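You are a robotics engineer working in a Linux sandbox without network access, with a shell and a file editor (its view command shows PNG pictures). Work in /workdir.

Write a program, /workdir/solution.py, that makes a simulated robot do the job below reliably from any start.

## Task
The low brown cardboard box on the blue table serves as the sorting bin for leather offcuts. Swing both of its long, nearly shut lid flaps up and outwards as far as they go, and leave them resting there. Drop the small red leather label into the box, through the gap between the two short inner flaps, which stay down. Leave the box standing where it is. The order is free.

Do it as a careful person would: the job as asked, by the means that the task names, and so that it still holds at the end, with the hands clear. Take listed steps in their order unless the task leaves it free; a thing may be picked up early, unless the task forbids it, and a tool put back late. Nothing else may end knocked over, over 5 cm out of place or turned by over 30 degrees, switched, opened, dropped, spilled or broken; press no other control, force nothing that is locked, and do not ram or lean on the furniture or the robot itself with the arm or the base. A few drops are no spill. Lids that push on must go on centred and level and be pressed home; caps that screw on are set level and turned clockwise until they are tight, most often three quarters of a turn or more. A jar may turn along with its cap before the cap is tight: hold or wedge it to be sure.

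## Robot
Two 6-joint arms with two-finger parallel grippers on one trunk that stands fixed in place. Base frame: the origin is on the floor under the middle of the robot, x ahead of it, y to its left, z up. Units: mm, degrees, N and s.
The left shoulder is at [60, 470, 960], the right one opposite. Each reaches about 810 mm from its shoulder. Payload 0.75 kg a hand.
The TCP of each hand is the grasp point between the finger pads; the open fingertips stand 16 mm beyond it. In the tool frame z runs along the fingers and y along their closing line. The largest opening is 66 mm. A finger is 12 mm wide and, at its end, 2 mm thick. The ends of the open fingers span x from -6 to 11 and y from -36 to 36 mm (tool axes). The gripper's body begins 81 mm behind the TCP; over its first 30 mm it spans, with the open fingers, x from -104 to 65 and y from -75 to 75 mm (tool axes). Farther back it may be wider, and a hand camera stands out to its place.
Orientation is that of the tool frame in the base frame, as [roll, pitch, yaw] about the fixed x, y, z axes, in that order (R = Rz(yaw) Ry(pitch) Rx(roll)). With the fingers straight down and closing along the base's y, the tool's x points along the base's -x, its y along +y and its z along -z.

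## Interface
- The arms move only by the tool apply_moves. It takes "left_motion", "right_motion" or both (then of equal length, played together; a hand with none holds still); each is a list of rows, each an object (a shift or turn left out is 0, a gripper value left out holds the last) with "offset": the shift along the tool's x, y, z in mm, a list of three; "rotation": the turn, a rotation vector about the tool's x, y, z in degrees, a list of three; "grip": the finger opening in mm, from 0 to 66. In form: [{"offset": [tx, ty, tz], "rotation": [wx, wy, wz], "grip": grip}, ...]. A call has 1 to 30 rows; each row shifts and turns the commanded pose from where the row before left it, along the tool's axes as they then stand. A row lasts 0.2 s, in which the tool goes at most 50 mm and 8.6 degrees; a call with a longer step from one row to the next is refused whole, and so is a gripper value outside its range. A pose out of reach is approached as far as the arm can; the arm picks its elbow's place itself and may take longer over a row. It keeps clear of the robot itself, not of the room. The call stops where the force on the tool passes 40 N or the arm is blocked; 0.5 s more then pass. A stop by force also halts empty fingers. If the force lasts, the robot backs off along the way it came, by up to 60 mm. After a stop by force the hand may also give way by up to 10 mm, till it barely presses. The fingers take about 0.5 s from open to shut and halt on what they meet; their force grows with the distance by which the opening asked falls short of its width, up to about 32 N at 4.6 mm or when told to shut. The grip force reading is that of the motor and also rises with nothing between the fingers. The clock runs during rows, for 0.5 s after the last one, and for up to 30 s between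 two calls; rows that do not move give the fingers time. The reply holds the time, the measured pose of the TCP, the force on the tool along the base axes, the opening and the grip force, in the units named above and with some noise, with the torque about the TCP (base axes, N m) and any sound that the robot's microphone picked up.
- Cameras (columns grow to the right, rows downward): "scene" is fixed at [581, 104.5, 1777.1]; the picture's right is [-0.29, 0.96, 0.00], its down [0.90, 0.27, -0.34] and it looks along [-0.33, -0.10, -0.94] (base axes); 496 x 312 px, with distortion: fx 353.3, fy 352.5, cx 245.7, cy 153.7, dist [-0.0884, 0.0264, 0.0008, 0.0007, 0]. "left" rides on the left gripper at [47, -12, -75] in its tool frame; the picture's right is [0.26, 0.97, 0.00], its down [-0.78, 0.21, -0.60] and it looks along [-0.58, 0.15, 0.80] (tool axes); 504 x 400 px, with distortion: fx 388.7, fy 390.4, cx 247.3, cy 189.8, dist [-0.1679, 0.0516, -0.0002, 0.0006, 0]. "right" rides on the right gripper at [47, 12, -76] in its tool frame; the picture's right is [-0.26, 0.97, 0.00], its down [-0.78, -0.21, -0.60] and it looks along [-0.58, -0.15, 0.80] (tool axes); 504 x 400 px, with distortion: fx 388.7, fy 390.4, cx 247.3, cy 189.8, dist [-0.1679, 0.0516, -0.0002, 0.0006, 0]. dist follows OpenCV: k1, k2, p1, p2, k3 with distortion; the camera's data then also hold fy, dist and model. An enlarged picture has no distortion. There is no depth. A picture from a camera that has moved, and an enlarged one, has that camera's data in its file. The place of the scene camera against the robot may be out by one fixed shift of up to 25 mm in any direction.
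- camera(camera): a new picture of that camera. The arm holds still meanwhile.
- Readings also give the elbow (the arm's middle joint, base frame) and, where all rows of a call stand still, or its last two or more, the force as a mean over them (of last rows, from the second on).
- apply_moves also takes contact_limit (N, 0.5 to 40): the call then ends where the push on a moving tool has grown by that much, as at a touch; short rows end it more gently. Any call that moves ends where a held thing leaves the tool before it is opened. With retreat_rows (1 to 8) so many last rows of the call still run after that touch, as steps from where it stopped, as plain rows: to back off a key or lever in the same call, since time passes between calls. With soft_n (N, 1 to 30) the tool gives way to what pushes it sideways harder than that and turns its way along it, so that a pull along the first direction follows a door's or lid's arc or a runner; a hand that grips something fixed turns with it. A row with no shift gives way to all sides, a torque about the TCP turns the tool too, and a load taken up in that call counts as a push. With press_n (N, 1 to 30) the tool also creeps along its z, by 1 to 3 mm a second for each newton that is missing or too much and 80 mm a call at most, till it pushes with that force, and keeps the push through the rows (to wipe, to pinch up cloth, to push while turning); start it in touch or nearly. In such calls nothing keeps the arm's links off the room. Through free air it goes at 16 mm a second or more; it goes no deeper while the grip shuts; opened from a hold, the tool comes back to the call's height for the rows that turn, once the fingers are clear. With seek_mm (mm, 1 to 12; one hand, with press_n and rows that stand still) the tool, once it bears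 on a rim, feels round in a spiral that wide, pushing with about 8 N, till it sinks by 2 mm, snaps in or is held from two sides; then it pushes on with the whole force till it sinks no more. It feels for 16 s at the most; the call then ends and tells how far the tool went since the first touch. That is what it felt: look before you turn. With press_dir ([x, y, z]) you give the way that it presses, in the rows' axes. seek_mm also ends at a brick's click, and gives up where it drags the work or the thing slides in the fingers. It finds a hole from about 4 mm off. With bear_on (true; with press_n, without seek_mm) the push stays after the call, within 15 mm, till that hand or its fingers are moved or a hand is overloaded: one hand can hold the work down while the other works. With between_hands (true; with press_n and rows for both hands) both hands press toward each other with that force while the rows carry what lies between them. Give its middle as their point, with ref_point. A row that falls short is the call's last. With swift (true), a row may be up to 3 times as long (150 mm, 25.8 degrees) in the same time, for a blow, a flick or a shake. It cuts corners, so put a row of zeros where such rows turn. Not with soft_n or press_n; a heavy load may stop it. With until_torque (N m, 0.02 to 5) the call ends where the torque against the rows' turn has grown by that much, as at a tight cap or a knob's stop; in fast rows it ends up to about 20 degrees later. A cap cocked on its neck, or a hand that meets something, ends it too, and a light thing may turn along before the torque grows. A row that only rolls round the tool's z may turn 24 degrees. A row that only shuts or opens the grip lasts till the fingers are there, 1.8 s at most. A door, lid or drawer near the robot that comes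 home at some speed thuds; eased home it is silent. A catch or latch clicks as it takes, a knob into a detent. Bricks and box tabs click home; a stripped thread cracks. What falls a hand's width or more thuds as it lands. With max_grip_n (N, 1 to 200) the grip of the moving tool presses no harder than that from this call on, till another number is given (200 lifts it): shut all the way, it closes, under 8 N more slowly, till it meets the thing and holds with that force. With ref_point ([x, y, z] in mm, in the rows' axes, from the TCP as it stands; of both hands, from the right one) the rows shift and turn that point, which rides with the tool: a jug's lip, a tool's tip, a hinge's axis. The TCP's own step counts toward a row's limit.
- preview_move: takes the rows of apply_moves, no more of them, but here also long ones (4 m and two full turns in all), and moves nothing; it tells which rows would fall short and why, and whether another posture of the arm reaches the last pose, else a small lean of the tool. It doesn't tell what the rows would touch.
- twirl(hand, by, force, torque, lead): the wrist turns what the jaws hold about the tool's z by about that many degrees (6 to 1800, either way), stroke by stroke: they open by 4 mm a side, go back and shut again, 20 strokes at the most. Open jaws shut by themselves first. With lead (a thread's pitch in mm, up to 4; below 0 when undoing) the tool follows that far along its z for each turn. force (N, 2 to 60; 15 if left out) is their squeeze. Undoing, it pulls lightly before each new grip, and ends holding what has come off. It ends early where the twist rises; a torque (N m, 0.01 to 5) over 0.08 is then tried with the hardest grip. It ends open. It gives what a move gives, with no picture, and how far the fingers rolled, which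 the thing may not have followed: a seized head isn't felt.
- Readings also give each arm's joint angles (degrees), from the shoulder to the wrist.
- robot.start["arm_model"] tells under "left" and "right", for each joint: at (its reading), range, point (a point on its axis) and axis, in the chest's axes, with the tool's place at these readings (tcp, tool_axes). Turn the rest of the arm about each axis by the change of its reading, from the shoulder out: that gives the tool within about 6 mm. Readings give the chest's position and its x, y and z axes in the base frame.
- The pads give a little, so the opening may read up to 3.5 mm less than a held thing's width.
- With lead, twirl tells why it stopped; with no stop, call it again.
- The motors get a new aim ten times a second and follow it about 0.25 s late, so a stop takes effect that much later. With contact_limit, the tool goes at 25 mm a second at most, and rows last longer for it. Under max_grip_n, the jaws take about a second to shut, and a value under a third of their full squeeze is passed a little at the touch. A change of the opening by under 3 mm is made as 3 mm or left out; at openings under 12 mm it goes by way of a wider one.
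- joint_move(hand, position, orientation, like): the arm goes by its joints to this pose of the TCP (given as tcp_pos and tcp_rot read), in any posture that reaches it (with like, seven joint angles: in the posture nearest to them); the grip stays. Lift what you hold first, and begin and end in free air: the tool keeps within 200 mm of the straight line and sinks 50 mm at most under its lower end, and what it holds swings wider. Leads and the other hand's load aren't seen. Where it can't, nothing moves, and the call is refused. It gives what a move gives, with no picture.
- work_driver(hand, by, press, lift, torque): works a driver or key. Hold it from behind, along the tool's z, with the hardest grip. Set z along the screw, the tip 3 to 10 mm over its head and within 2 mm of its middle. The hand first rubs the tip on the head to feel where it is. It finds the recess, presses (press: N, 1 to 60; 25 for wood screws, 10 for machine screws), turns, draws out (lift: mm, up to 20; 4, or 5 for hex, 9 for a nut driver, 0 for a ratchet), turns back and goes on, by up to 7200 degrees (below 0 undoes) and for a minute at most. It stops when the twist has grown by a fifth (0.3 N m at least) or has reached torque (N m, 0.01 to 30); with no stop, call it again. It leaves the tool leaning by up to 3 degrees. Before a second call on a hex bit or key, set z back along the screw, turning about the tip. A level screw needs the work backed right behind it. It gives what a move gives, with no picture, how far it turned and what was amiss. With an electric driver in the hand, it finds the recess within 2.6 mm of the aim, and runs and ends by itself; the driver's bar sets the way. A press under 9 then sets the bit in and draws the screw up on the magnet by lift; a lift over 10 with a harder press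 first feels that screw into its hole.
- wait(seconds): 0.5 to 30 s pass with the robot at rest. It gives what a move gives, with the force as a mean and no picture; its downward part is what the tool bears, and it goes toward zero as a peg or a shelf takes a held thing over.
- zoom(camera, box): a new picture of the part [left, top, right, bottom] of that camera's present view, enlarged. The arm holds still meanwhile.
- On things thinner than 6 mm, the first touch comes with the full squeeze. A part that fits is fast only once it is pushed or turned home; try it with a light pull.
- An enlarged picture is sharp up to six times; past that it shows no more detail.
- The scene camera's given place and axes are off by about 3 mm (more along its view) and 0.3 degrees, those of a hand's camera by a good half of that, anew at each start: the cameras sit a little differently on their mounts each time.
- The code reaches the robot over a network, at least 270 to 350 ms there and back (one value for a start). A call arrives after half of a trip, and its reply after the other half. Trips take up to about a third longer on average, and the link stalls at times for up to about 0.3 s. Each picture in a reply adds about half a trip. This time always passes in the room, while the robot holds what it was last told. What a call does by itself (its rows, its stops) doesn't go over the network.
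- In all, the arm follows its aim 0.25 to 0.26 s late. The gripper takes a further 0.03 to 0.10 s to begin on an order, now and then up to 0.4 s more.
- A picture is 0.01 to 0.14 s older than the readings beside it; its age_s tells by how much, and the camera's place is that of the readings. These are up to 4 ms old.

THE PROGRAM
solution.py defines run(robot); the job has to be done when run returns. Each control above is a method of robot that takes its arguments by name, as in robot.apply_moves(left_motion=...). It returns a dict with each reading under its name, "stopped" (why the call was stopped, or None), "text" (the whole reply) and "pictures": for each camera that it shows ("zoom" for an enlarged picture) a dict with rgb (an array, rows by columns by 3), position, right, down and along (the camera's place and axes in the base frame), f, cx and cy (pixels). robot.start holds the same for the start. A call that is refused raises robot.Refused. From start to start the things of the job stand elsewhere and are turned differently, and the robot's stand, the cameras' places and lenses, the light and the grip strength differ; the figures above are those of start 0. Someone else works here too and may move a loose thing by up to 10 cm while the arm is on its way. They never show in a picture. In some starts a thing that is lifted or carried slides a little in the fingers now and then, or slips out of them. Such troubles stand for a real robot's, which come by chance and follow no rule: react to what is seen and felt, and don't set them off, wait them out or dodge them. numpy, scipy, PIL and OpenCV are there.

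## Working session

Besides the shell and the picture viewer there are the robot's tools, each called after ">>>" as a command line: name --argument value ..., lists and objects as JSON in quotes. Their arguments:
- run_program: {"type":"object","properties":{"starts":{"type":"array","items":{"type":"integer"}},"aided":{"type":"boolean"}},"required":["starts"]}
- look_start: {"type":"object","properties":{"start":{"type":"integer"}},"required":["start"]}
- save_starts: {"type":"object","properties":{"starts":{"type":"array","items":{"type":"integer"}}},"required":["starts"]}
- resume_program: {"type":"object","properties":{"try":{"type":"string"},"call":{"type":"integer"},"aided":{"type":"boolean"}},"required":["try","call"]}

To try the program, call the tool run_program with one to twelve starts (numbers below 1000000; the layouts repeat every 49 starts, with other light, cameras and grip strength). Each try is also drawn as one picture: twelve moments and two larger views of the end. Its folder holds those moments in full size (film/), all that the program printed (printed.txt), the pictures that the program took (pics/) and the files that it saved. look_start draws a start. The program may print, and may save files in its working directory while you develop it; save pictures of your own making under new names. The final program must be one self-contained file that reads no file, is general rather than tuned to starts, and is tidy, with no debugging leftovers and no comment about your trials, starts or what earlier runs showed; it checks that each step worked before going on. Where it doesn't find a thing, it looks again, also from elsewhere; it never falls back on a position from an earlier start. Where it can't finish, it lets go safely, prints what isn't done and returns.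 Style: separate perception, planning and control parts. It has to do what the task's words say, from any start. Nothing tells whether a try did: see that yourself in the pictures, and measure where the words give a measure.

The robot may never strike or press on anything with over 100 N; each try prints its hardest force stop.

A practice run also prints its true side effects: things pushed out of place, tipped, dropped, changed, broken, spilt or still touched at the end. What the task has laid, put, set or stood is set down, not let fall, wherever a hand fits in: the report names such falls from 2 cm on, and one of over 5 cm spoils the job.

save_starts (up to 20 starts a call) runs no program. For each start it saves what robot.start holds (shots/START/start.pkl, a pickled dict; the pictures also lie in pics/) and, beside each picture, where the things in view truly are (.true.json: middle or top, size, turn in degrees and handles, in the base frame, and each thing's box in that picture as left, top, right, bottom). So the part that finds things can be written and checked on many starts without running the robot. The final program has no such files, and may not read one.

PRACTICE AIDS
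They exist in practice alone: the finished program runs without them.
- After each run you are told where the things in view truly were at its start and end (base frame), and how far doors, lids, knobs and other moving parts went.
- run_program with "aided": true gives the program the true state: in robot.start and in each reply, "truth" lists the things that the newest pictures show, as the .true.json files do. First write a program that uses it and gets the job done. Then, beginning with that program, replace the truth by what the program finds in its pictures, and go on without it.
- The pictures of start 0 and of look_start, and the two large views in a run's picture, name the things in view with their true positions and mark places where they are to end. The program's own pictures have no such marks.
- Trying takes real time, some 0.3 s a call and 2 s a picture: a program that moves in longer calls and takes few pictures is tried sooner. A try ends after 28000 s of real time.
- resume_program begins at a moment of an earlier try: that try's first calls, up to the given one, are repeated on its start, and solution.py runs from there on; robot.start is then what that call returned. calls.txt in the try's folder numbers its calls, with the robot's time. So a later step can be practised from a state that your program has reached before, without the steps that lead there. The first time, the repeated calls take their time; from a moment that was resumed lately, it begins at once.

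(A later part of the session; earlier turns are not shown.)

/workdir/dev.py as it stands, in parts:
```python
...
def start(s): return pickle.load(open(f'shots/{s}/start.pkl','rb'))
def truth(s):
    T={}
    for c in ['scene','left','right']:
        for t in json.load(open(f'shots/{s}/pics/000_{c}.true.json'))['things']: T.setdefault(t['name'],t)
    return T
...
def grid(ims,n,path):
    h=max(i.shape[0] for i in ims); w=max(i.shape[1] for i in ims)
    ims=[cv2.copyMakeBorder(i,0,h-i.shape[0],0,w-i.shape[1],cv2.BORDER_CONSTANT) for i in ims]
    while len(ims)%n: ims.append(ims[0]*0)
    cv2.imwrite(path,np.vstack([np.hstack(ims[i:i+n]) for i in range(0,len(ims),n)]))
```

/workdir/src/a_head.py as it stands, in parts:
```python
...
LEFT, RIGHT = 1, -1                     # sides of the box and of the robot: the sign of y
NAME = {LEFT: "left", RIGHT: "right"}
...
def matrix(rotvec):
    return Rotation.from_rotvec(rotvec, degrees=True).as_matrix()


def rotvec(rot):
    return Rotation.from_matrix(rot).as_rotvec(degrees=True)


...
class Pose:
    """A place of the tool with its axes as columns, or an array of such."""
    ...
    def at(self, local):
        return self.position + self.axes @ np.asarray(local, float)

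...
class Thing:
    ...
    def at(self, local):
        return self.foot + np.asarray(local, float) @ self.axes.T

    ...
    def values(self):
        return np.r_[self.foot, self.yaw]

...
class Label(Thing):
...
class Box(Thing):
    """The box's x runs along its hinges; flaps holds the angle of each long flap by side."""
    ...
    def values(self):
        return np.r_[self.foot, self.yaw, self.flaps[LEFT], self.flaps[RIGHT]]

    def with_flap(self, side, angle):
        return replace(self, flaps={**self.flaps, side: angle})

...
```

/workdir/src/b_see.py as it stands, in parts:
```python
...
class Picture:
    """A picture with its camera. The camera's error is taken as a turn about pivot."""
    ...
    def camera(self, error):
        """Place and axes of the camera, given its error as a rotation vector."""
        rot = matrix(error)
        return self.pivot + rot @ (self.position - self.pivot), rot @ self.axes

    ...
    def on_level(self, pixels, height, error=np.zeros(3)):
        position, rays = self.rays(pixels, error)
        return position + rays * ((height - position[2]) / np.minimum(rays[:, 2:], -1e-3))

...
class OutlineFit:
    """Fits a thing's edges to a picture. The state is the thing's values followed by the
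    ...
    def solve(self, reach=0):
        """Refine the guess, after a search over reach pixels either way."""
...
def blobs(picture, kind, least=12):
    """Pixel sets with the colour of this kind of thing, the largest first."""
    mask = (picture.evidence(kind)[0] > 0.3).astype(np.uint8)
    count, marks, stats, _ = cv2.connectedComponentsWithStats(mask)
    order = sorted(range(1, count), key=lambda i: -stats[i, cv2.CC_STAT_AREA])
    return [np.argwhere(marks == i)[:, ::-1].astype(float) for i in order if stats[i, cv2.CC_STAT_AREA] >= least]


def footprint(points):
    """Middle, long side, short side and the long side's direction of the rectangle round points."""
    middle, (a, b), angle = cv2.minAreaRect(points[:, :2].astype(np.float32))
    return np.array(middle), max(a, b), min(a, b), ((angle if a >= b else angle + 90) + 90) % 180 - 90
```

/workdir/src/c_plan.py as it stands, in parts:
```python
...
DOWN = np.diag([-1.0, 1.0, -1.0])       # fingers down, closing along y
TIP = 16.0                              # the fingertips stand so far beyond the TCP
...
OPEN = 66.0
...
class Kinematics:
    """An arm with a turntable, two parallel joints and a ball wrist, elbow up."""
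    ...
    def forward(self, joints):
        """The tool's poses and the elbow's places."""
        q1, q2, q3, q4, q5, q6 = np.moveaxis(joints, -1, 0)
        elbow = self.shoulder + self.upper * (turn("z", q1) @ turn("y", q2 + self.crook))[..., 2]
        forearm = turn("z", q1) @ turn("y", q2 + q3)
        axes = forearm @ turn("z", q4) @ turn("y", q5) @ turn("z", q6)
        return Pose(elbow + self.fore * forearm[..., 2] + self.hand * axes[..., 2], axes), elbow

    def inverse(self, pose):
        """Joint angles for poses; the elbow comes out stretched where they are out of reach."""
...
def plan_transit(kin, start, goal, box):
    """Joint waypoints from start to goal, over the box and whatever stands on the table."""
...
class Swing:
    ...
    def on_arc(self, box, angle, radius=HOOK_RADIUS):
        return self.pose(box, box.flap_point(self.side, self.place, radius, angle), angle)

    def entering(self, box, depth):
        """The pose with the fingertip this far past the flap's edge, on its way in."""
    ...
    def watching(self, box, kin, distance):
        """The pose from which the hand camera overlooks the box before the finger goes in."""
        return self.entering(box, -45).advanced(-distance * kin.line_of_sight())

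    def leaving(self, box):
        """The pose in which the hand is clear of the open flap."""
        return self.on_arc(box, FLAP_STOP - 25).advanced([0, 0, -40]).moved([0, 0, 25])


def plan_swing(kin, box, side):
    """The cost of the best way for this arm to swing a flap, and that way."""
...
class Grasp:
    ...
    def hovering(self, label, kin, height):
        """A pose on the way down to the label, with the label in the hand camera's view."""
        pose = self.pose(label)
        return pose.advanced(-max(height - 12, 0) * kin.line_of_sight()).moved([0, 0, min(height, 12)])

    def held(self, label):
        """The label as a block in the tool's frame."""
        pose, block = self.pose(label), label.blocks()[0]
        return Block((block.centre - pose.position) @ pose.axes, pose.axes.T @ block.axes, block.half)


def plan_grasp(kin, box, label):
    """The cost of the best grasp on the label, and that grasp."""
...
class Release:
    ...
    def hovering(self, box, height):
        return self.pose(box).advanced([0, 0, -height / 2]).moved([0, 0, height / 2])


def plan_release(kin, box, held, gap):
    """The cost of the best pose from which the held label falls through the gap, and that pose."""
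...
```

View /workdir/tmp/a.png

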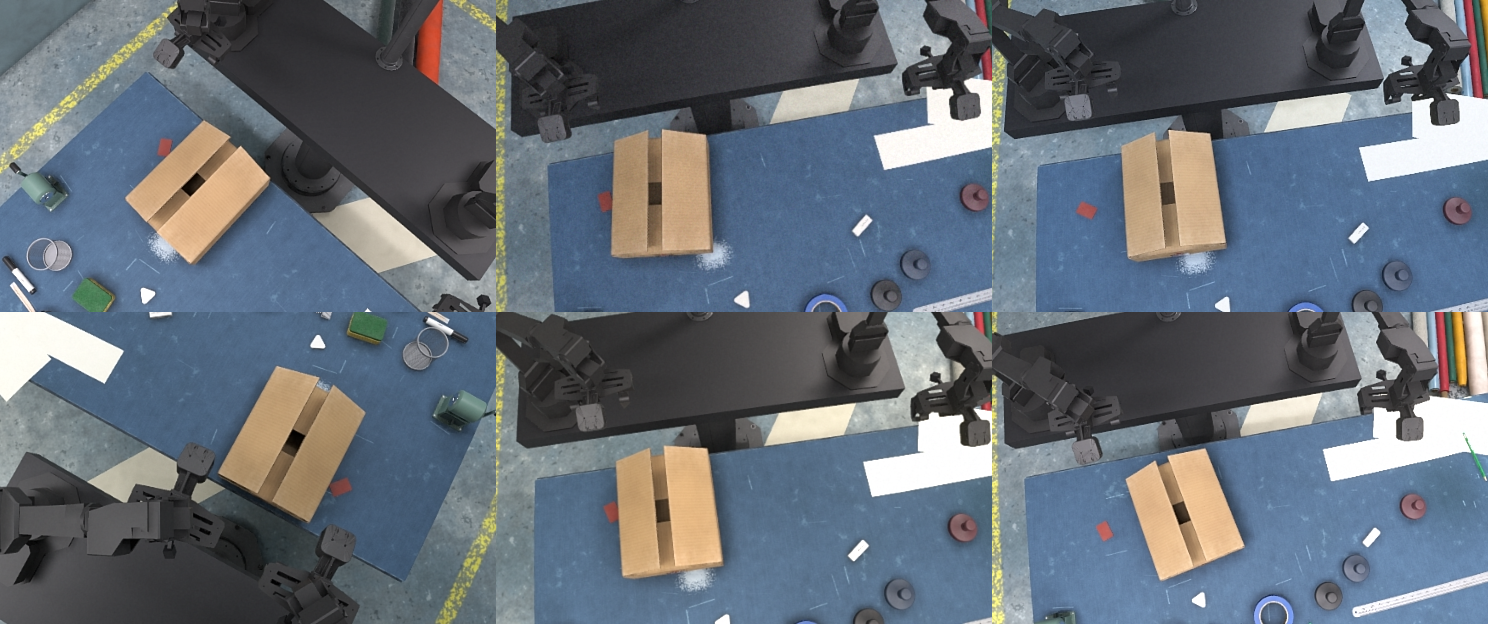

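```bash
cd /workdir; cat > src/d_ctl.py <<'EOF'
# ============================================================================
# Control
# ============================================================================

class Setback(Exception):
    """A step did not work; the job looks again and carries on."""


class Arm:
    """One arm with its hand camera. Poses given to it are true ones, in the frame that
    the hand camera's last fit has set up."""

    USUAL_LAG = np.array([[-0.2, -0.45, -0.45, -0.5, -0.5, -0.4], [0.2, 1.4, 0.65, 0.5, 0.5, 0.4]])

    def __init__(self, robot, side):
        self.robot, self.side, self.name = robot, side, NAME[side]
        self.kin = Kinematics(side, robot.start["arm_model"][self.name], robot.start["chest position"])
        self.take(robot.start)
        self.command = self.reading
        self.lag = self.USUAL_LAG.copy()    # of each joint behind its command, as its angle grows and falls
        self.error = np.zeros(3)            # turns the tool's axes as read into the true ones
        self.shift = np.zeros(3)            # from the scene camera's frame into this arm's

    def take(self, reply):
        axes = Rotation.from_euler("xyz", reply[f"{self.name}_tcp_rot"], degrees=True).as_matrix()
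        self.reading = Pose(np.array(reply[f"{self.name}_tcp_pos"], float), axes)
        self.joints = self.kin.inverse(self.reading)
        self.gap = reply[f"{self.name}_finger_gap"]

    @property
    def pose(self):
        return Pose(self.reading.position, matrix(self.error) @ self.reading.axes)

    def joints_for(self, pose):
        joints = self.kin.inverse(Pose(pose.position, matrix(-self.error) @ pose.axes))
        return np.clip(joints, self.kin.low - [0, 0, 6, 0, 4, 0], self.kin.high - 1.5)

    def picture(self):
        return Picture(self.robot.camera(camera=self.name)["pictures"][self.name], self.reading.position)

    def send(self, rows, **options):
        for first in range(0, len(rows), 30):
            reply = self.robot.apply_moves(**{f"{self.name}_motion": rows[first:first + 30]}, **options)
            self.take(reply)
            if reply["stopped"] or "out of reach" in reply["text"]:
                self.reset_command()
                raise Setback(f"the {self.name} arm stopped early: {reply['stopped'] or 'out of reach'}")

    def reset_command(self):
        """Make the commanded pose known again after a call that ended early."""
        self.command = self.reading
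        angles = Rotation.from_matrix(self.reading.axes).as_euler("xyz", degrees=True)
        try:
            self.take(self.robot.joint_move(hand=self.name, position=self.reading.position.tolist(),
                                            orientation=angles.tolist()))
        except self.robot.Refused:
            pass

    def rows_to(self, aim):
        """Rows that take the command to this pose."""
        shift, spin = aim.position - self.command.position, rotvec(self.command.axes.T @ aim.axes)
        count = int(max(np.linalg.norm(shift) / 45, np.linalg.norm(spin) / 8)) + 1
        rows = [{"offset": (shift @ self.command.axes @ matrix(spin * k / count) / count).tolist(),
                 "rotation": (spin / count).tolist()} for k in range(count)]
        self.command = aim
        return rows

    def lag_scale(self, joints):
        """The shoulder lags the more, the farther out it lifts the hand."""
        scale = np.ones((2, 6))
        radius = np.linalg.norm((self.kin.forward(joints)[0].position - self.kin.shoulder)[:2])
        scale[1, 1] = max(radius - 140, 150) / 310
        return scale

    def follow(self, waypoints, pace=30.0, grip=None, free=True):
        """Go through joint waypoints at about pace mm a row, leading each joint by its lag.
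        A move through free air also tells what the lags are."""
        joints, rows = self.joints, []
        lag = joints - self.kin.inverse(self.command)
        for goal in waypoints:
            ends = self.kin.forward(np.array([joints, goal]))[0]
            length = max(np.linalg.norm(np.diff(ends.position, axis=0)), 5 * np.abs(goal - joints).max())
            for step in np.linspace(joints, goal, int(length / pace) + 2)[1:]:
                limits = self.lag * self.lag_scale(step)
                lag, joints = np.clip(lag - 15 * (step - joints), *limits), step
                rows += self.rows_to(self.kin.forward(np.minimum(joints - lag, self.kin.high - 0.5))[0])
        if grip is not None:
            rows[0]["grip"] = float(grip)
        self.send(rows)
        if free:
            found = (self.joints - self.kin.inverse(self.command)) / self.lag_scale(joints)
            self.lag = np.clip(np.where(lag == limits, found, self.lag), self.USUAL_LAG - 0.9, self.USUAL_LAG + 0.9)
            self.lag = np.sort(self.lag, axis=0)

    def miss(self, pose):
        """How far the fingertips are from where this pose has them."""
        return np.linalg.norm(self.pose.at([0, 0, TIP]) - pose.at([0, 0, TIP]))

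    def move(self, *poses, within=np.inf, **options):
        """Go straight through the poses, and close in on the last one to within so many mm."""
        waypoints, last = [], self.pose
        for pose in poses:
            shift, spin = pose.position - last.position, rotvec(pose.axes @ last.axes.T)
            for share in np.linspace(0, 1, int(np.linalg.norm(shift) / 30) + 2)[1:]:
                waypoints.append(self.joints_for(Pose(last.position + share * shift, matrix(share * spin) @ last.axes)))
            last = pose
        self.follow(waypoints, **options)
        for _ in range(3):
            if self.miss(last) > within:
                self.follow(waypoints[-1:], pace=10)

    def travel(self, pose, box, **options):
        """Go to a pose by a way that clears the box."""
        self.follow(plan_transit(self.kin, self.joints, self.joints_for(pose), box)[1:], **options)

    def grip(self, opening, **options):
        self.send([{"grip": float(opening)}] + [{"offset": [0.0, 0.0, 0.0]}] * 2, **options)


EOF
cat > spy.py <<'EOF'


# ---- development wrapper (not part of the final program) ----
import pickle as _pickle
np.set_printoptions(precision=1, suppress=True, linewidth=250)
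class _Spy:
    def __init__(s, robot):
        s._r=robot; s.log=[robot.start]; s.start=robot.start; s.Refused=robot.Refused; s.truth={}; s.n=0; s.up(robot.start)
    def up(s,r):
        for t in r.get('truth',None) or []: s.truth[t['name']]=t
    def __getattr__(s,name):
        f=getattr(s._r,name)
        def call(**kw):
            r=f(**kw); s.n+=1; r=dict(r); r['call']=(name,kw); s.log.append(r); s.up(r); return r
        return call
    def state(s):
        T=s.truth
        if 'cardboard box' not in T: return ''
        b=T['cardboard box']; l=T.get('red leather label',{})
        return f"box {b['centre']} {b['yaw']} tilt {b.get('tilt')} L {T['cardboard box back flap']['now']} R {T['cardboard box front flap']['now']} lab {l.get('centre')} {l.get('yaw')} {l.get('tilt')}"
SPY=None
def note(*a): print(f'[{SPY.n}]',*a)
_run=run
def run(robot):
    global SPY
    SPY=_Spy(robot)
    try: _run(SPY)
    finally: _pickle.dump(SPY.log,open('log.pkl','wb'))
EOF
cat > x3.py <<'EOF'
def tbox(T):
    b=T['cardboard box']; return Box(np.array([*b['centre'][:2],820.]),b['yaw'],{LEFT:T['cardboard box back flap']['now'],RIGHT:T['cardboard box front flap']['now']})
def sight(arm,thing,sigma,reach):
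    p=arm.picture()
    if isinstance(thing,Label) and reach>20:
        c=[footprint(p.on_level(px,thing.foot[2]+2,arm.error)) for px in blobs(p,Label,200)]
        m,a,b,yaw=min(c,key=lambda c:abs(c[1]-54)+abs(c[2]-36))
        thing=Label(np.r_[m,thing.foot[2]],thing.yaw+(yaw-thing.yaw+90)%180-90); reach=12
    f=OutlineFit(p,thing,arm.error,sigma).solve(reach); arm.error=f.error
    note('  fit',f.thing.values(),'err',f.error,'sp',f.spread,'%.2f %.2f'%(f.support,f.seen))
    return f.thing
def st(arm,pose,what): note(what,'miss',arm.pose.position-pose.position,rotvec(arm.pose.axes@pose.axes.T),'gap',arm.gap,'F',SPY.log[-1].get(arm.name+'_ft_force'),'lag',(arm.lag*10).round().astype(int).tolist())
def flap(arm,box,side):
    c,sw,*_=plan_swing(arm.kin,box,side); note(c,sw)
    arm.travel(sw.watching(box,arm.kin,120),box,grip=OPEN)
    box=sight(arm,box,[15,15,15,.4,1,1,3,3,3],60)
    p=sw.entering(box,-45); arm.move(p); st(arm,p,'-45'); box=sight(arm,box,[5,5,5,.3,1,1,1.5,1.5,1.5],20)
    p=sw.entering(box,-15); arm.move(p,within=3); st(arm,p,'-15'); box=sight(arm,box,[4,4,4,.3,1,1,1,1,1],12)
    p=sw.entering(box,25); arm.move(sw.entering(box,-10),p,pace=12); st(arm,p,'in')
    arm.move(*[sw.on_arc(box,a) for a in np.arange(box.flaps[side]-6,0,8)],pace=15); note(SPY.state())
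    arm.move(*[sw.on_arc(box,a) for a in np.arange(0,49,8)],pace=15); note(SPY.state())
    for a in range(50,66,2):
        p=sw.on_arc(box,a); arm.move(p,pace=10); note(a,arm.pose.position-p.position,SPY.state()); zoomat(arm.robot,box.at([0,0,100]),280)
    arm.move(sw.on_arc(box,48),sw.on_arc(box,35),sw.leaving(box),pace=15); note(SPY.state())
    return box.with_flap(side,60)
def zoomat(robot,X,w):
    c=robot.start['pictures']['scene']; h=w*312/496
    d=X-c['position']; u=c['cx']+c['f']*d@c['right']/(d@c['along']); v=c['cy']+c['f']*d@c['down']/(d@c['along'])
    u=np.clip(u,w/2,496-w/2); v=np.clip(v,h/2,312-h/2)
    return robot.zoom(camera='scene',box=[int(u-w/2),int(v-h/2),int(u+w/2),int(v+h/2)])
def run(robot):
    T=robot.truth; box=tbox(T); l=T['red leather label']; label=Label(np.array([*l['centre'][:2],820.]),l['yaw'])
    a,b=Arm(robot,RIGHT),Arm(robot,LEFT)
    b.travel(Pose(np.array([355,522,1150.]),DOWN),box)
    b.reset_command(); st(b,b.command,'reset')
    box=flap(a,box,LEFT)
    c,g,*_=plan_grasp(a.kin,box,label); note(c,g)
    a.travel(g.hovering(label,a.kin,120),box)
    label=sight(a,label,[20,20,20,10,3,3,3],60)
    p=g.hovering(label,a.kin,45); a.move(p,grip=g.opening); st(a,p,'45'); label=sight(a,label,[6,6,6,3,2,2,2],12)
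    p=g.hovering(label,a.kin,12); a.move(p,within=2,pace=15); st(a,p,'12'); label=sight(a,label,[4,4,4,2,1,1,1],12)
    for h in (6,3,0,-3,-6):
        p=g.hovering(label,a.kin,h); a.move(p,pace=5,free=h>4); st(a,p,h)
    sight(a,label,[4,4,4,2,1,1,1],12)
    a.grip(0,max_grip_n=7); note('gap',a.gap,SPY.log[-1]['right_gripper_force'],SPY.state()); a.picture()
    a.move(g.hovering(label,a.kin,12),g.hovering(label,a.kin,60),pace=15); note('gap',a.gap,SPY.state()); a.picture()
    R=plan_release(a.kin,box,g.held(label),g.width); note(R[0],R[1].spot,R[2:]); r=R[1]
    a.travel(r.hovering(box,60),box); box=sight(a,box,[10,10,10,.4,1,1,3,3,3],40); note('gap',a.gap,SPY.state())
    p=r.pose(box); a.move(p,within=2,pace=15); st(a,p,'drop'); box=sight(a,box,[4,4,4,.3,1,1,1,1,1],12); note('gap',a.gap,SPY.state())
    zoomat(robot,box.at([0,0,100]),280)
    a.grip(min(g.width+12,OPEN)); a.picture(); note(SPY.state())
    a.move(r.hovering(box,60)); a.picture()
    box=flap(a,box,RIGHT)
    a.travel(Pose(np.array([355,-522,1150.]),DOWN),box); zoomat(robot,box.at([0,0,100]),280)
EOF
cat src/a_head.py src/b_see.py src/c_plan.py src/d_ctl.py x3.py spy.py > solution.py; python -c "import solution"
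```

```text
(no output)
```

>>> run_program --starts '[13,37]' --aided true

```text
start 13: the program ran to its end; ended at 115 s after 83 calls; force stops 0; side effects: none; picture: runs/009_start13/film.png
truly, at the start (base frame, mm): cardboard box front flap middle [470.0, -164.0, 947.0], turned to -60.3 degrees (shut -90.0, open 60.0); cardboard box back flap middle [470.0, -26.0, 947.0], turned to -60.3 degrees (shut -90.0, open 60.0); red leather label middle [460.0, -352.0, 821.0], turned 59.0 degrees; cardboard box middle [470.0, -95.0, 866.0], turned 0.0 degrees; cardboard box left flap middle [379.0, -95.0, 912.0], turned to -90.0 degrees (shut -90.0, open 60.0); cardboard box right flap middle [561.0, -95.0, 912.0], turned to -90.0 degrees (shut -90.0, open 60.0); eraser middle [640.0, 395.0, 826.0], turned -55.0 degrees; red pattern weight middle [626.0, 696.0, 847.0], turned -90.0 degrees
truly, at the end (base frame, mm): cardboard box front flap middle [461.0, -272.0, 947.0], turned to 60.0 degrees (shut -90.0, open 60.0); cardboard box back flap middle [467.0, 77.0, 947.0], turned to 60.0 degrees (shut -90.0, open 60.0); red leather label middle [460.0, -352.0, 821.0], turned 59.0 degrees; cardboard box middle [464.0, -97.0, 866.0], turned -1.0 degrees; eraser middle [640.0, 395.0, 826.0], turned -55.0 degrees; red pattern weight middle [626.0, 696.0, 847.0], turned -90.0 degrees
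truly, parts that move: cardboard box front flap turns from -90 (shut) to 60 (open) degrees: -60.3 at the start, -60.9 to 60 on the way, 60 at the end; cardboard box back flap turns from -90 (shut) to 60 (open) degrees: -60.3 at the start, -60.3 to 60 on the way, 60 at the end; cardboard box left flap turns from -90 (shut) to 60 (open) degrees: -90 at the start, -90 to -90 on the way, -90 at the end; cardboard box right flap turns from -90 (shut) to 60 (open) degrees: -90 at the start, -90 to -90 on the way, -90 at the end; shavings box slides from 0 (shut) to 40 (open) mm: 0 at the start, 0 to 0 on the way, 0 at the end
[ 0.7 -0.  -1. ] [0.  0.1 0.1] gap 0.0 F [10.9, 12.7, -2.8] lag [[-1, -3, -5, 0, 2, -1], [2, 18, -1, 1, 3, 1]]
[50]   fit [468.7 -87.1 814.9  -0.1  60.  -60.2] err [-2.  -1.8  3. ] sp [4.  4.  4.  0.3 1.  1.  1.  1.  1. ] 0.00 0.00
[50] gap 0.0 box [466.0, -89.0, 866.0] -2.0 tilt 0 L 59.9 R -60.9 lab [460.0, -352.0, 821.0] 59.0 0
[53] box [466.0, -89.0, 866.0] -2.0 tilt 0 L 59.9 R -60.9 lab [460.0, -352.0, 821.0] 59.0 0
[55] 15.517312164617351 Swing(side=-1, place=np.float64(-90.0), first_lean=np.float64(20.0), first_pitch=np.float64(30.0), last_lean=np.float64(25.0), last_pitch=np.float64(0.0))
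[57]   fit [470.2 -82.  811.1  -0.1  60.  -60.3] err [-1.5 -1.2  2.6] sp [2.5 3.  4.  0.4 1.  0.5 0.3 0.4 0.5] 0.98 0.36
[58] -45 miss [-1.8  0.4 -0.8] [-0.4  0.4 -0.2] gap 66.0 F [0.5, 3.2, 6.2] lag [[1, 0, -13, -1, 3, -1], [4, 21, 2, 1, 10, 0]]
[59]   fit [469.2 -86.3 811.5  -0.1  60.  -60.2] err [-1.9 -1.2  3.1] sp [1.5 1.6 2.2 0.3 1.  0.4 0.3 0.3 0.4] 1.00 0.24
[60] -15 miss [-0.3 -0.8 -0.7] [-0.   0.2  0.2] gap 66.0 F [9.4, 19.7, 2.6] lag [[1, 0, -10, -1, 3, -3], [3, 20, 2, 3, 8, 0]]
[61]   fit [468.  -87.5 811.5  -0.1  60.  -60.3] err [-2.  -1.3  3.3] sp [1.5 1.3 1.7 0.3 1.  0.5 0.3 0.3 0.3] 0.87 0.20
[62] in miss [-0.8 -0.7 -0.1] [-0.1 -0.   0.1] gap 66.0 F [9.4, 18.3, 0.3] lag [[1, 0, -6, -1, 3, -3], [4, 18, 2, 2, 6, 0]]
[63] box [466.0, -91.0, 866.0] -1.0 tilt 0 L 60.0 R -2.1 lab [460.0, -352.0, 821.0] 59.0 0
[64] box [466.0, -91.0, 866.0] -1.0 tilt 0 L 60.0 R 50.2 lab [460.0, -352.0, 821.0] 59.0 0
[65] 50 [ 0.6 -0.5  1.8] box [466.0, -91.0, 866.0] -1.0 tilt 0 L 60.0 R 52.4 lab [460.0, -352.0, 821.0] 59.0 0
[67] 52 [-0.4 -0.8  0.4] box [466.0, -91.0, 866.0] -1.0 tilt 0 L 60.0 R 54.9 lab [460.0, -352.0, 821.0] 59.0 0
[69] 54 [ 0.2  0.8 -0.2] box [466.0, -91.0, 866.0] -1.0 tilt 0 L 60.0 R 56.9 lab [460.0, -352.0, 821.0] 59.0 0
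[71] 56 [-0.7  0.5 -1. ] box [466.0, -91.0, 866.0] -1.0 tilt 0 L 60.0 R 59.6 lab [460.0, -352.0, 821.0] 59.0 0
[73] 58 [-0.4 -0.8 -0.1] box [466.0, -92.0, 868.0] -1.0 tilt 1 L 60.0 R 60.0 lab [460.0, -352.0, 821.0] 59.0 0
[75] 60 [ 0.  -0.1  0.9] box [466.0, -93.0, 870.0] -1.0 tilt 2 L 60.0 R 60.0 lab [460.0, -352.0, 821.0] 59.0 0
[77] 62 [0.6 0.2 1. ] box [466.0, -94.0, 873.0] -1.0 tilt 3 L 60.0 R 60.0 lab [460.0, -352.0, 821.0] 59.0 0
[79] 64 [ 1.1 -0.6  0.2] box [466.0, -96.0, 876.0] -1.0 tilt 5 L 60.0 R 60.0 lab [460.0, -352.0, 821.0] 59.0 0
[81] box [464.0, -97.0, 866.0] -1.0 tilt 0 L 60.0 R 60.0 lab [460.0, -352.0, 821.0] 59.0 0

start 37: the program ran to its end; ended at 116 s after 87 calls; force stops 0; side effects: none; picture: runs/009_start37/film.png
truly, at the start (base frame, mm): cardboard box front flap middle [470.0, -224.0, 947.0], turned to -60.3 degrees (shut -90.0, open 60.0); cardboard box back flap middle [470.0, -85.0, 947.0], turned to -60.3 degrees (shut -90.0, open 60.0); red leather label middle [433.0, -322.0, 821.0], turned 19.0 degrees; cardboard box middle [470.0, -154.0, 866.0], turned 0.0 degrees; cardboard box left flap middle [379.0, -154.0, 912.0], turned to -90.0 degrees (shut -90.0, open 60.0); cardboard box right flap middle [561.0, -154.0, 912.0], turned to -90.0 degrees (shut -90.0, open 60.0); eraser middle [640.0, 336.0, 826.0], turned -55.0 degrees; red pattern weight middle [627.0, 645.0, 847.0], turned -90.0 degrees
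truly, at the end (base frame, mm): cardboard box front flap middle [465.0, -332.0, 947.0], turned to 60.0 degrees (shut -90.0, open 60.0); cardboard box back flap middle [466.0, 16.0, 947.0], turned to 60.0 degrees (shut -90.0, open 60.0); red leather label middle [433.0, -322.0, 821.0], turned 19.0 degrees; cardboard box middle [466.0, -158.0, 866.0], turned 0.0 degrees; red pattern weight middle [627.0, 645.0, 847.0], turned -90.0 degrees; cardboard box left flap middle [375.0, -158.0, 913.0], turned to -90.0 degrees (shut -90.0, open 60.0); pattern sheet middle [366.0, 814.0, 820.0], its own corners [[343.0, 1043.0, 820.0], [216.0, 642.0, 816.0], [382.0, 588.0, 820.0], [523.0, 984.0, 820.0]], 100% lying open
truly, parts that move: cardboard box front flap turns from -90 (shut) to 60 (open) degrees: -60.3 at the start, -60.9 to 60 on the way, 60 at the end; cardboard box back flap turns from -90 (shut) to 60 (open) degrees: -60.3 at the start, -60.3 to 60 on the way, 60 at the end; cardboard box left flap turns from -90 (shut) to 60 (open) degrees: -90 at the start, -90 to -90 on the way, -90 at the end; cardboard box right flap turns from -90 (shut) to 60 (open) degrees: -90 at the start, -90 to -90 on the way, -90 at the end; shavings box slides from 0 (shut) to 40 (open) mm: 0 at the start, 0 to 0 on the way, 0 at the end
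0 F [2.0, 3.4, 5.5] lag [[0, -1, -7, -1, 1, -2], [2, 16, -1, 0, 7, 4]]
[50]   fit [ 471.2 -153.9  822.3   -0.1   60.   -59.8] err [-1.5 -1.2  2.9] sp [4.  4.  4.  0.3 1.  1.  1.  1.  1. ] 0.00 0.00
[50] gap 0.0 box [468.0, -149.0, 866.0] -1.0 tilt 0 L 59.9 R -60.9 lab [433.0, -322.0, 821.0] 19.0 0
[53] box [468.0, -149.0, 866.0] -1.0 tilt 0 L 59.9 R -60.9 lab [433.0, -322.0, 821.0] 19.0 0
[55] 12.780697027341652 Swing(side=-1, place=np.float64(-65.0), first_lean=np.float64(20.0), first_pitch=np.float64(20.0), last_lean=np.float64(25.0), last_pitch=np.float64(0.0))
[58]   fit [ 467.8 -150.   814.7   -0.1   60.   -60.3] err [-1.9 -2.1  3.3] sp [1.3 2.7 3.9 0.4 1.  0.5 0.3 0.5 0.5] 1.00 0.33
[59] -45 miss [-2.   1.   1.8] [ 0.4 -0.3  0.4] gap 66.0 F [0.8, 0.9, 4.9] lag [[0, -7, -1, -3, 2, -4], [5, 20, -1, 0, 2, 4]]
[60]   fit [ 467.  -151.5  814.6   -0.1   60.   -60.4] err [-2.4 -2.   4.1] sp [1.4 1.4 2.2 0.3 1.  0.4 0.3 0.4 0.4] 1.00 0.22
[64] -15 miss [ 0.1 -0.6 -1.3] [-0.3  0.1 -0.1] gap 66.0 F [-0.3, -1.1, -7.0] lag [[-1, -6, -4, -1, 2, 0], [3, 18, 5, 2, 7, 1]]
[65]   fit [ 465.6 -151.7  814.8   -0.1   60.   -60.4] err [-2.4 -1.8  4.3] sp [0.8 1.  1.5 0.3 1.  0.4 0.3 0.3 0.3] 0.99 0.24
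[66] in miss [-0.3  1.2  0.6] [ 0.2 -0.   0. ] gap 66.0 F [11.5, 15.5, 1.4] lag [[-1, -6, -5, -1, 2, 1], [4, 18, 5, 2, 7, 1]]
[67] box [468.0, -150.0, 866.0] -1.0 tilt 0 L 60.0 R -0.1 lab [433.0, -322.0, 821.0] 19.0 0
[68] box [468.0, -150.0, 866.0] -1.0 tilt 0 L 60.0 R 51.0 lab [433.0, -322.0, 821.0] 19.0 0
[69] 50 [-0.1 -0.2 -1.5] box [468.0, -150.0, 866.0] -1.0 tilt 0 L 60.0 R 53.7 lab [433.0, -322.0, 821.0] 19.0 0
[71] 52 [0.1 0.2 0.2] box [468.0, -150.0, 866.0] -1.0 tilt 0 L 60.0 R 54.8 lab [433.0, -322.0, 821.0] 19.0 0
[73] 54 [-0.3 -0.6  0.9] box [468.0, -150.0, 866.0] -1.0 tilt 0 L 60.0 R 56.7 lab [433.0, -322.0, 821.0] 19.0 0
[75] 56 [ 0.6 -0.1  0.3] box [468.0, -150.0, 866.0] -1.0 tilt 0 L 60.0 R 58.7 lab [433.0, -322.0, 821.0] 19.0 0
[77] 58 [ 0.1  0.5 -0.2] box [468.0, -151.0, 867.0] -1.0 tilt 1 L 60.0 R 60.0 lab [433.0, -322.0, 821.0] 19.0 0
[79] 60 [ 0.2 -0.4  0.3] box [468.0, -152.0, 870.0] -1.0 tilt 2 L 60.0 R 60.0 lab [433.0, -322.0, 821.0] 19.0 0
[81] 62 [ 0.3 -0.2  1.4] box [468.0, -153.0, 872.0] -1.0 tilt 3 L 60.0 R 60.0 lab [433.0, -322.0, 821.0] 19.0 0
[83] 64 [ 0.1 -0.2  0. ] box [468.0, -155.0, 876.0] -1.0 tilt 5 L 60.0 R 60.0 lab [433.0, -322.0, 821.0] 19.0 0
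[85] box [466.0, -158.0, 866.0] 0.0 tilt 0 L 60.0 R 60.0 lab [433.0, -322.0, 821.0] 19.0 0
```

```bash
cd /workdir; head -48 runs/009_start13/printed.txt | cut -c1-230; echo; head -48 runs/009_start37/printed.txt | cut -c1-230; cat pics.py; ls runs/009_start13/pics | grep png | tr '\n' ' '
```

```text
[2] reset miss [-0.7  0.3 -0.8] [-0.1  0.1  0.1] gap 66.0 F [-3.7, 0.6, 2.1] lag [[0, -4, -4, -5, -3, 1], [2, 19, 6, 5, 5, 4]]
[2] 6.564219196060552 Swing(side=1, place=np.float64(-65.0), first_lean=np.float64(30.0), first_pitch=np.float64(0.0), last_lean=np.float64(52.0), last_pitch=np.float64(0.0))
[4]   fit [472.8 -91.7 818.6  -0.  -60.3 -60.1] err [-2.3 -1.6  2.1] sp [1.4 1.1 0.9 0.4 0.2 0.4 0.2 0.2 0.4] 0.99 0.58
[5] -45 miss [ 0.8 -0.2  2.8] [ 0.1 -0.2  0.1] gap 66.0 F [-12.3, -7.7, -3.2] lag [[-2, -5, -3, -3, -5, -4], [1, 14, 2, 5, 7, 3]]
[6]   fit [474.  -93.3 819.1  -0.1 -60.3 -59.9] err [-2.1 -1.4  2.8] sp [0.6 0.6 0.8 0.3 0.2 0.3 0.2 0.2 0.3] 0.98 0.47
[7] -15 miss [ 2.4 -1.3  0.9] [-0.  -0.2 -0.3] gap 66.0 F [0.9, -0.9, 5.4] lag [[-4, -5, -5, -3, -5, -2], [1, 14, 2, 3, 7, 3]]
[8]   fit [474.6 -93.6 818.5  -0.1 -60.4 -59.8] err [-2.  -1.4  3. ] sp [0.6 0.8 0.9 0.3 0.3 0.6 0.3 0.2 0.3] 1.00 0.38
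[9] in miss [-0.7  0.2 -1.9] [-0.2 -0.2 -0.2] gap 66.0 F [-12.3, -12.4, -1.8] lag [[-2, -6, -5, -3, -5, 0], [1, 14, 6, 0, 2, 3]]
[10] box [470.0, -94.0, 866.0] 0.0 tilt 0 L -0.4 R -60.3 lab [460.0, -352.0, 821.0] 59.0 0
[11] box [470.0, -94.0, 866.0] 0.0 tilt 0 L 54.3 R -60.4 lab [460.0, -352.0, 821.0] 59.0 0
[12] 50 [-1.3  2.3  1.5] box [470.0, -94.0, 866.0] 0.0 tilt 0 L 55.5 R -60.4 lab [460.0, -352.0, 821.0] 59.0 0
[14] 52 [2.  0.1 2.6] box [470.0, -94.0, 866.0] 0.0 tilt 0 L 55.8 R -60.4 lab [460.0, -352.0, 821.0] 59.0 0
[16] 54 [ 1.   0.3 -0.8] box [470.0, -94.0, 866.0] 0.0 tilt 0 L 59.5 R -60.4 lab [460.0, -352.0, 821.0] 59.0 0
[18] 56 [ 0.9 -0.6  0.3] box [470.0, -94.0, 867.0] 0.0 tilt 0 L 60.0 R -60.5 lab [460.0, -352.0, 821.0] 59.0 0
[20] 58 [ 0.9 -0.6  3. ] box [470.0, -93.0, 868.0] 0.0 tilt 1 L 60.0 R -60.5 lab [460.0, -352.0, 821.0] 59.0 0
[22] 60 [ 0.9 -1.   4.2] box [470.0, -92.0, 870.0] 0.0 tilt 2 L 60.0 R -60.5 lab [460.0, -352.0, 821.0] 59.0 0
[24] 62 [-1.3  1.   1.9] box [470.0, -89.0, 875.0] 0.0 tilt 4 L 60.0 R -60.5 lab [460.0, -352.0, 821.0] 59.0 0
[26] 64 [-1.6  0.9  2.9] box [470.0, -88.0, 877.0] 0.0 tilt 5 L 60.0 R -60.6 lab [460.0, -352.0, 821.0] 59.0 0
[28] box [466.0, -89.0, 866.0] -2.0 tilt 0 L 59.9 R -60.9 lab [460.0, -352.0, 821.0] 59.0 0
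[28] 0.0 Grasp(heading=np.float64(0.0), lean=np.float64(0.0))
[30]   fit [ 463.6 -346.5  817.9   58.7] err [-0.9 -0.8  2.9] sp [4.2 3.5 2.4 2.9 1.3 1.8 2.8] 1.00 1.00
[31] 45 miss [-2.4  0.6 -3.4] [-0.   0.5  0.4] gap 54.0 F [-13.6, -3.3, 2.2] lag [[-2, -7, -1, -4, -2, -6], [0, 14, 6, 8, 4, -1]]
[32]   fit [ 461.7 -349.6  817.4   58.6] err [-1.1 -0.5  3. ] sp [1.1 0.8 0.7 1.7 0.8 1.2 1.7] 1.00 1.00
[33] 12 miss [-0.4 -0.2 -0.1] [-0.1  0.2 -0.1] gap 54.0 F [-12.6, -3.8, 2.7] lag [[-2, -6, -1, -4, -2, -5], [0, 14, 5, 8, 6, -1]]
[34]   fit [ 461.5 -350.4  817.    58.5] err [-1.5 -0.2  3. ] sp [0.4 0.3 0.3 0.9 0.6 0.8 0.9] 1.00 0.97
[35] 6 miss [0.8 3.7 0.4] [ 0.4 -0.1 -0.2] gap 54.0 F [3.0, 0.8, 5.7] lag [[-2, -5, -5, 1, -2, -5], [3, 14, 5, 8, 6, 1]]
[36] 3 miss [ 0.7 -0.2  0.8] [ 0.3 -0.3  0.3] gap 53.8 F [5.1, 2.4, 10.3] lag [[-2, -5, -5, 1, -2, -5], [3, 14, 5, 8, 6, 1]]
[37] 0 miss [ 0.9 -0.1  3.9] [ 0.  -0.5  0.4] gap 54.2 F [-11.7, -6.2, 10.3] lag [[-2, -5, -5, 1, -2, -5], [3, 14, 5, 8, 6, 1]]
[38] -3 miss [ 1.  -0.3  6.8] [ 0.3 -0.7  0.4] gap 54.5 F [6.4, -0.1, 21.8] lag [[-2, -5, -5, 1, -2, -5], [3, 14, 5, 8, 6, 1]]
[39] -6 miss [ 1.2 -0.4  9.8] [ 0.2 -0.7  0.3] gap 54.5 F [1.8, -2.8, 26.0] lag [[-2, -5, -5, 1, -2, -5], [3, 14, 5, 8, 6, 1]]
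[40]   fit [ 461.6 -351.2  816.9   58.4] err [-1.6  0.1  3. ] sp [0.2 0.2 0.3 0.9 0.5 0.8 0.9] 1.00 1.00
[41] gap 47.5 6.3 box [466.0, -89.0, 866.0] -2.0 tilt 0 L 59.9 R -60.9 lab [460.0, -352.0, 821.0] 59.0 0
[43] gap 28.0 box [466.0, -89.0, 866.0] -2.0 tilt 0 L 59.9 R -60.9 lab [460.0, -352.0, 821.0] 59.0 0
[44] 11.86093124891323 [  0.  40. 110.] (np.float64(20.35816446664664), np.float64(19.757304667767468), np.float64(12.572502610865143), np.float64(29.461059842493377))
[47]   fit [468.7 -87.1 814.9  -0.1  60.  -60.2] err [-2.  -1.8  3. ] sp [0.8 3.1 1.4 0.4 1.  0.8 0.5 0.5 0.6] 0.57 0.12
[47] gap 0.0 box [466.0, -89.0, 866.0] -2.0 tilt 0 L 59.9 R -60.9 lab [460.0, -352.0, 821.0] 59.0 0
[49] drop miss [ 0.7 -0.  -1. ] [0.  0.1 0.1] gap 0.0 F [10.9, 12.7, -2.8] lag [[-1, -3, -5, 0, 2, -1], [2, 18, -1, 1, 3, 1]]
[50]   fit [468.7 -87.1 814.9  -0.1  60.  -60.2] err [-2.  -1.8  3. ] sp [4.  4.  4.  0.3 1.  1.  1.  1.  1. ] 0.00 0.00
[50] gap 0.0 box [466.0, -89.0, 866.0] -2.0 tilt 0 L 59.9 R -60.9 lab [460.0, -352.0, 821.0] 59.0 0
[53] box [466.0, -89.0, 866.0] -2.0 tilt 0 L 59.9 R -60.9 lab [460.0, -352.0, 821.0] 59.0 0
[55] 15.517312164617351 Swing(side=-1, place=np.float64(-90.0), first_lean=np.float64(20.0), first_pitch=np.float64(30.0), last_lean=np.float64(25.0), last_pitch=np.float64(0.0))
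[57]   fit [470.2 -82.  811.1  -0.1  60.  -60.3] err [-1.5 -1.2  2.6] sp [2.5 3.  4.  0.4 1.  0.5 0.3 0.4 0.5] 0.98 0.36
[58] -45 miss [-1.8  0.4 -0.8] [-0.4  0.4 -0.2] gap 66.0 F [0.5, 3.2, 6.2] lag [[1, 0, -13, -1, 3, -1], [4, 21, 2, 1, 10, 0]]
[59]   fit [469.2 -86.3 811.5  -0.1  60.  -60.2] err [-1.9 -1.2  3.1] sp [1.5 1.6 2.2 0.3 1.  0.4 0.3 0.3 0.4] 1.00 0.24
[60] -15 miss [-0.3 -0.8 -0.7] [-0.   0.2  0.2] gap 66.0 F [9.4, 19.7, 2.6] lag [[1, 0, -10, -1, 3, -3], [3, 20, 2, 3, 8, 0]]
[61]   fit [468.  -87.5 811.5  -0.1  60.  -60.3] err [-2.  -1.3  3.3] sp [1.5 1.3 1.7 0.3 1.  0.5 0.3 0.3 0.3] 0.87 0.20
[62] in miss [-0.8 -0.7 -0.1] [-0.1 -0.   0.1] gap 66.0 F [9.4, 18.3, 0.3] lag [[1, 0, -6, -1, 3, -3], [4, 18, 2, 2, 6, 0]]
[63] box [466.0, -91.0, 866.0] -1.0 tilt 0 L 60.0 R -2.1 lab [460.0, -352.0, 821.0] 59.0 0

[2] reset miss [-0.6  0.4 -1.1] [ 0.1  0.2 -0. ] gap 66.0 F [-3.4, -0.4, 0.1] lag [[0, -4, -12, -4, 4, -2], [2, 22, 6, 5, 5, 4]]
[2] 5.768702424657083 Swing(side=1, place=np.float64(-65.0), first_lean=np.float64(30.0), first_pitch=np.float64(0.0), last_lean=np.float64(40.0), last_pitch=np.float64(0.0))
[4]   fit [ 469.4 -153.9  821.9   -0.   -60.3  -60.2] err [-2.6 -2.7  1.9] sp [1.4 1.1 1.  0.4 0.2 0.5 0.2 0.2 0.4] 1.00 0.53
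[5] -45 miss [-0.8 -0.6  1.7] [-0.2 -0.2 -0. ] gap 66.0 F [2.0, -0.2, 6.4] lag [[-1, -7, -3, -3, -5, -4], [0, 14, 6, 5, 4, 4]]
[6]   fit [ 470.9 -154.   822.2   -0.1  -60.3  -59.9] err [-2.6 -2.7  2.7] sp [0.6 0.6 0.8 0.3 0.2 0.3 0.2 0.2 0.3] 0.99 0.46
[7] -15 miss [ 1.8 -0.5 -2.3] [-0.   0.5 -0.2] gap 66.0 F [2.6, -0.6, 6.3] lag [[-4, -2, -5, 0, -5, -5], [0, 14, 6, 5, 7, 4]]
[8]   fit [ 471.2 -153.9  822.3   -0.1  -60.4  -59.8] err [-2.4 -2.6  2.8] sp [0.7 0.8 1.4 0.3 0.4 0.6 0.3 0.3 0.3] 1.00 0.36
[9] in miss [0.5 0.6 3.9] [ 0.3 -0.5 -0.2] gap 66.0 F [-10.9, -8.6, -1.8] lag [[-3, -7, -5, -1, -5, -2], [0, 14, 6, 5, 3, 4]]
[10] box [470.0, -152.0, 866.0] 0.0 tilt 0 L -2.1 R -60.3 lab [433.0, -322.0, 821.0] 19.0 0
[11] box [470.0, -152.0, 866.0] 0.0 tilt 0 L 52.0 R -60.4 lab [433.0, -322.0, 821.0] 19.0 0
[12] 50 [ 0.   0.5 -3.3] box [470.0, -152.0, 866.0] 0.0 tilt 0 L 54.8 R -60.4 lab [433.0, -322.0, 821.0] 19.0 0
[14] 52 [ 0.5 -1.1 -4.6] box [470.0, -152.0, 866.0] 0.0 tilt 0 L 56.9 R -60.4 lab [433.0, -322.0, 821.0] 19.0 0
[16] 54 [-0.4  0.4  2.2] box [470.0, -152.0, 866.0] 0.0 tilt 0 L 57.1 R -60.4 lab [433.0, -322.0, 821.0] 19.0 0
[18] 56 [0.3 0.2 3.1] box [470.0, -152.0, 866.0] 0.0 tilt 0 L 57.9 R -60.4 lab [433.0, -322.0, 821.0] 19.0 0
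[20] 58 [ 0.6 -0.9  0.1] box [470.0, -152.0, 868.0] 0.0 tilt 1 L 60.0 R -60.5 lab [433.0, -322.0, 821.0] 19.0 0
[22] 60 [0.6 0.2 0.5] box [470.0, -151.0, 870.0] 0.0 tilt 2 L 60.0 R -60.5 lab [433.0, -322.0, 821.0] 19.0 0
[24] 62 [-0.3 -0.3  0.2] box [470.0, -149.0, 873.0] 0.0 tilt 3 L 60.0 R -60.5 lab [433.0, -322.0, 821.0] 19.0 0
[26] 64 [-0.8  0.9  0.4] box [470.0, -148.0, 876.0] 0.0 tilt 5 L 60.0 R -60.5 lab [433.0, -322.0, 821.0] 19.0 0
[28] box [468.0, -149.0, 866.0] -1.0 tilt 0 L 59.9 R -60.9 lab [433.0, -322.0, 821.0] 19.0 0
[28] 37.889411579991275 Grasp(heading=np.float64(90.0), lean=np.float64(25.0))
[31]   fit [ 437.  -317.8  825.2   18.5] err [-0.6 -0.5  2.9] sp [4.8 1.1 1.8 3.  0.7 1.  2.8] 1.00 1.00
[32] 45 miss [3.8 3.2 2.5] [ 0.8 -0.7 -0.4] gap 66.0 F [3.1, -0.5, 6.2] lag [[-1, -3, -4, 4, 1, -4], [0, 14, 8, 4, 5, 0]]
[33]   fit [ 436.7 -320.2  822.7   18.3] err [-1.1 -0.9  2.9] sp [1.1 0.5 0.5 1.7 0.5 0.8 1.7] 1.00 1.00
[34] 12 miss [-0.2  0.1  0.1] [ 0.  -0.4  0.1] gap 66.0 F [3.4, -1.7, 5.5] lag [[-1, -5, -1, 4, 0, -7], [0, 14, 8, 4, 1, 0]]
[35]   fit [ 437.1 -321.5  821.9   18.2] err [-1.5 -1.1  2.9] sp [0.3 0.2 0.3 1.  0.4 0.5 0.9] 1.00 1.00
[36] 6 miss [0.1 1.  0.3] [-0.3 -0.1  0.4] gap 66.0 F [-13.3, -1.2, 2.5] lag [[-1, -5, -1, 0, 0, -7], [3, 14, 6, 4, 1, 2]]
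[37] 3 miss [0.7 0.1 1. ] [ 0.3  0.  -0. ] gap 66.0 F [2.7, 1.0, 5.4] lag [[-1, -5, -1, 0, 0, -7], [3, 14, 6, 4, 1, 2]]
[38] 0 miss [ 0.9 -0.1  3.8] [ 0.4  0.1 -0.1] gap 66.0 F [10.5, -0.8, 13.8] lag [[-1, -5, -1, 0, 0, -7], [3, 14, 6, 4, 1, 2]]
[39] -3 miss [ 1.  -0.2  6.8] [ 0.4 -0.2 -0.3] gap 66.0 F [9.9, -2.6, 18.1] lag [[-1, -5, -1, 0, 0, -7], [3, 14, 6, 4, 1, 2]]
[40] -6 miss [ 1.1 -0.3  9.8] [ 0.5 -0.3 -0.3] gap 66.0 F [4.0, -3.1, 23.9] lag [[-1, -5, -1, 0, 0, -7], [3, 14, 6, 4, 1, 2]]
[41]   fit [ 437.6 -321.7  822.    18.2] err [-1.5 -1.2  2.9] sp [0.3 0.3 0.4 1.  0.5 0.5 0.9] 1.00 0.82
[42] gap 61.8 6.2 box [468.0, -149.0, 866.0] -1.0 tilt 0 L 59.9 R -60.9 lab [433.0, -322.0, 821.0] 19.0 0
[44] gap 38.7 box [468.0, -149.0, 866.0] -1.0 tilt 0 L 59.9 R -60.9 lab [433.0, -322.0, 821.0] 19.0 0
[45] 11.09231603284559 [  0.  60. 110.] (np.float64(36.69990183531987), np.float64(21.3206030878581), np.float64(14.60951094193015), np.float64(4.397863717755643))
[47]   fit [ 471.2 -153.9  822.3   -0.1   60.   -59.8] err [-1.5 -1.2  2.9] sp [10.  10.  10.   0.4  1.   1.   3.   3.   3. ] 0.00 0.00
[47] gap 0.0 box [468.0, -149.0, 866.0] -1.0 tilt 0 L 59.9 R -60.9 lab [433.0, -322.0, 821.0] 19.0 0
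[49] drop miss [ 0.4 -1.2 -0.1] [-0.   0.  -0.2] gap 0.0 F [2.0, 3.4, 5.5] lag [[0, -1, -7, -1, 1, -2], [2, 16, -1, 0, 7, 4]]
[50]   fit [ 471.2 -153.9  822.3   -0.1   60.   -59.8] err [-1.5 -1.2  2.9] sp [4.  4.  4.  0.3 1.  1.  1.  1.  1. ] 0.00 0.00
[50] gap 0.0 box [468.0, -149.0, 866.0] -1.0 tilt 0 L 59.9 R -60.9 lab [433.0, -322.0, 821.0] 19.0 0
[53] box [468.0, -149.0, 866.0] -1.0 tilt 0 L 59.9 R -60.9 lab [433.0, -322.0, 821.0] 19.0 0
[55] 12.780697027341652 Swing(side=-1, place=np.float64(-65.0), first_lean=np.float64(20.0), first_pitch=np.float64(20.0), last_lean=np.float64(25.0), last_pitch=np.float64(0.0))
[58]   fit [ 467.8 -150.   814.7   -0.1   60.   -60.3] err [-1.9 -2.1  3.3] sp [1.3 2.7 3.9 0.4 1.  0.5 0.3 0.5 0.5] 1.00 0.33
[59] -45 miss [-2.   1.   1.8] [ 0.4 -0.3  0.4] gap 66.0 F [0.8, 0.9, 4.9] lag [[0, -7, -1, -3, 2, -4], [5, 20, -1, 0, 2, 4]]
[60]   fit [ 467.  -151.5  814.6   -0.1   60.   -60.4] err [-2.4 -2.   4.1] sp [1.4 1.4 2.2 0.3 1.  0.4 0.3 0.4 0.4] 1.00 0.22
[64] -15 miss [ 0.1 -0.6 -1.3] [-0.3  0.1 -0.1] gap 66.0 F [-0.3, -1.1, -7.0] lag [[-1, -6, -4, -1, 2, 0], [3, 18, 5, 2, 7, 1]]
[65]   fit [ 465.6 -151.7  814.8   -0.1   60.   -60.4] err [-2.4 -1.8  4.3] sp [0.8 1.  1.5 0.3 1.  0.4 0.3 0.3 0.3] 0.99 0.24
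[66] in miss [-0.3  1.2  0.6] [ 0.2 -0.   0. ] gap 66.0 F [11.5, 15.5, 1.4] lag [[-1, -6, -5, -1, 2, 1], [4, 18, 5, 2, 7, 1]]
[67] box [468.0, -150.0, 866.0] -1.0 tilt 0 L 60.0 R -0.1 lab [433.0, -322.0, 821.0] 19.0 0
from dev import *
import glob,sys
d=glob.glob('runs/%s_*'%sys.argv[1])[0]
fs=sorted(glob.glob(d+'/pics/*.png'))[3:]
if len(sys.argv)>2: fs=eval('fs[%s]'%sys.argv[2])
k=float(sys.argv[3]) if len(sys.argv)>3 else .75
ims=[]
for f in fs:
    im=cv2.resize(cv2.imread(f),None,fx=k,fy=k,interpolation=cv2.INTER_AREA if k<1 else cv2.INTER_CUBIC); cv2.putText(im,f.split('/')[-1][:-4],(5,18),0,.55,(0,255,255),1); ims.append(im)
grid(ims,min(len(ims),int(3.1/k)),'tmp/a.png')
000_left.png 000_right.png 000_scene.png 005_right.png 007_right.png 009_right.png 016_zoom.png 018_zoom.png 020_zoom.png 023_zoom.png 025_zoom.png 027_zoom.png 030_zoom.png 032_zoom.png 036_right.png 038_right.png 040_right.png 047_right.png 051_right.png 053_right.png 057_right.png 061_right.png 062_zoom.png 064_right.png 067_right.png 070_right.png 072_right.png 074_right.png 081_zoom.png 083_zoom.png 085_zoom.png 088_zoom.png 090_zoom.png 092_zoom.png 094_zoom.png 097_zoom.png 101_zoom.png 
```

```bash
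cd /workdir; cat > pics.py <<'EOF'
from dev import *
import glob,sys
d=glob.glob('runs/%s*'%sys.argv[1])[0]
fs=sorted(glob.glob(d+'/pics/*.png'))[3:]
if len(sys.argv)>2: fs=eval('fs[%s]'%sys.argv[2]) if ',' not in sys.argv[2] else [fs[i] for i in eval(sys.argv[2])]
k=float(sys.argv[3]) if len(sys.argv)>3 else .75
ims=[]
for f in fs:
    im=cv2.resize(cv2.imread(f),None,fx=k,fy=k,interpolation=cv2.INTER_AREA if k<1 else cv2.INTER_CUBIC); cv2.putText(im,f.split('/')[-1][:-4],(5,18),0,.55,(0,255,255),1); ims.append(im)
grid(ims,min(len(ims),int(3.1/k)),'tmp/a.png')
EOF
python pics.py 009_start13 11:23 .75
```

```text
(no output)
```

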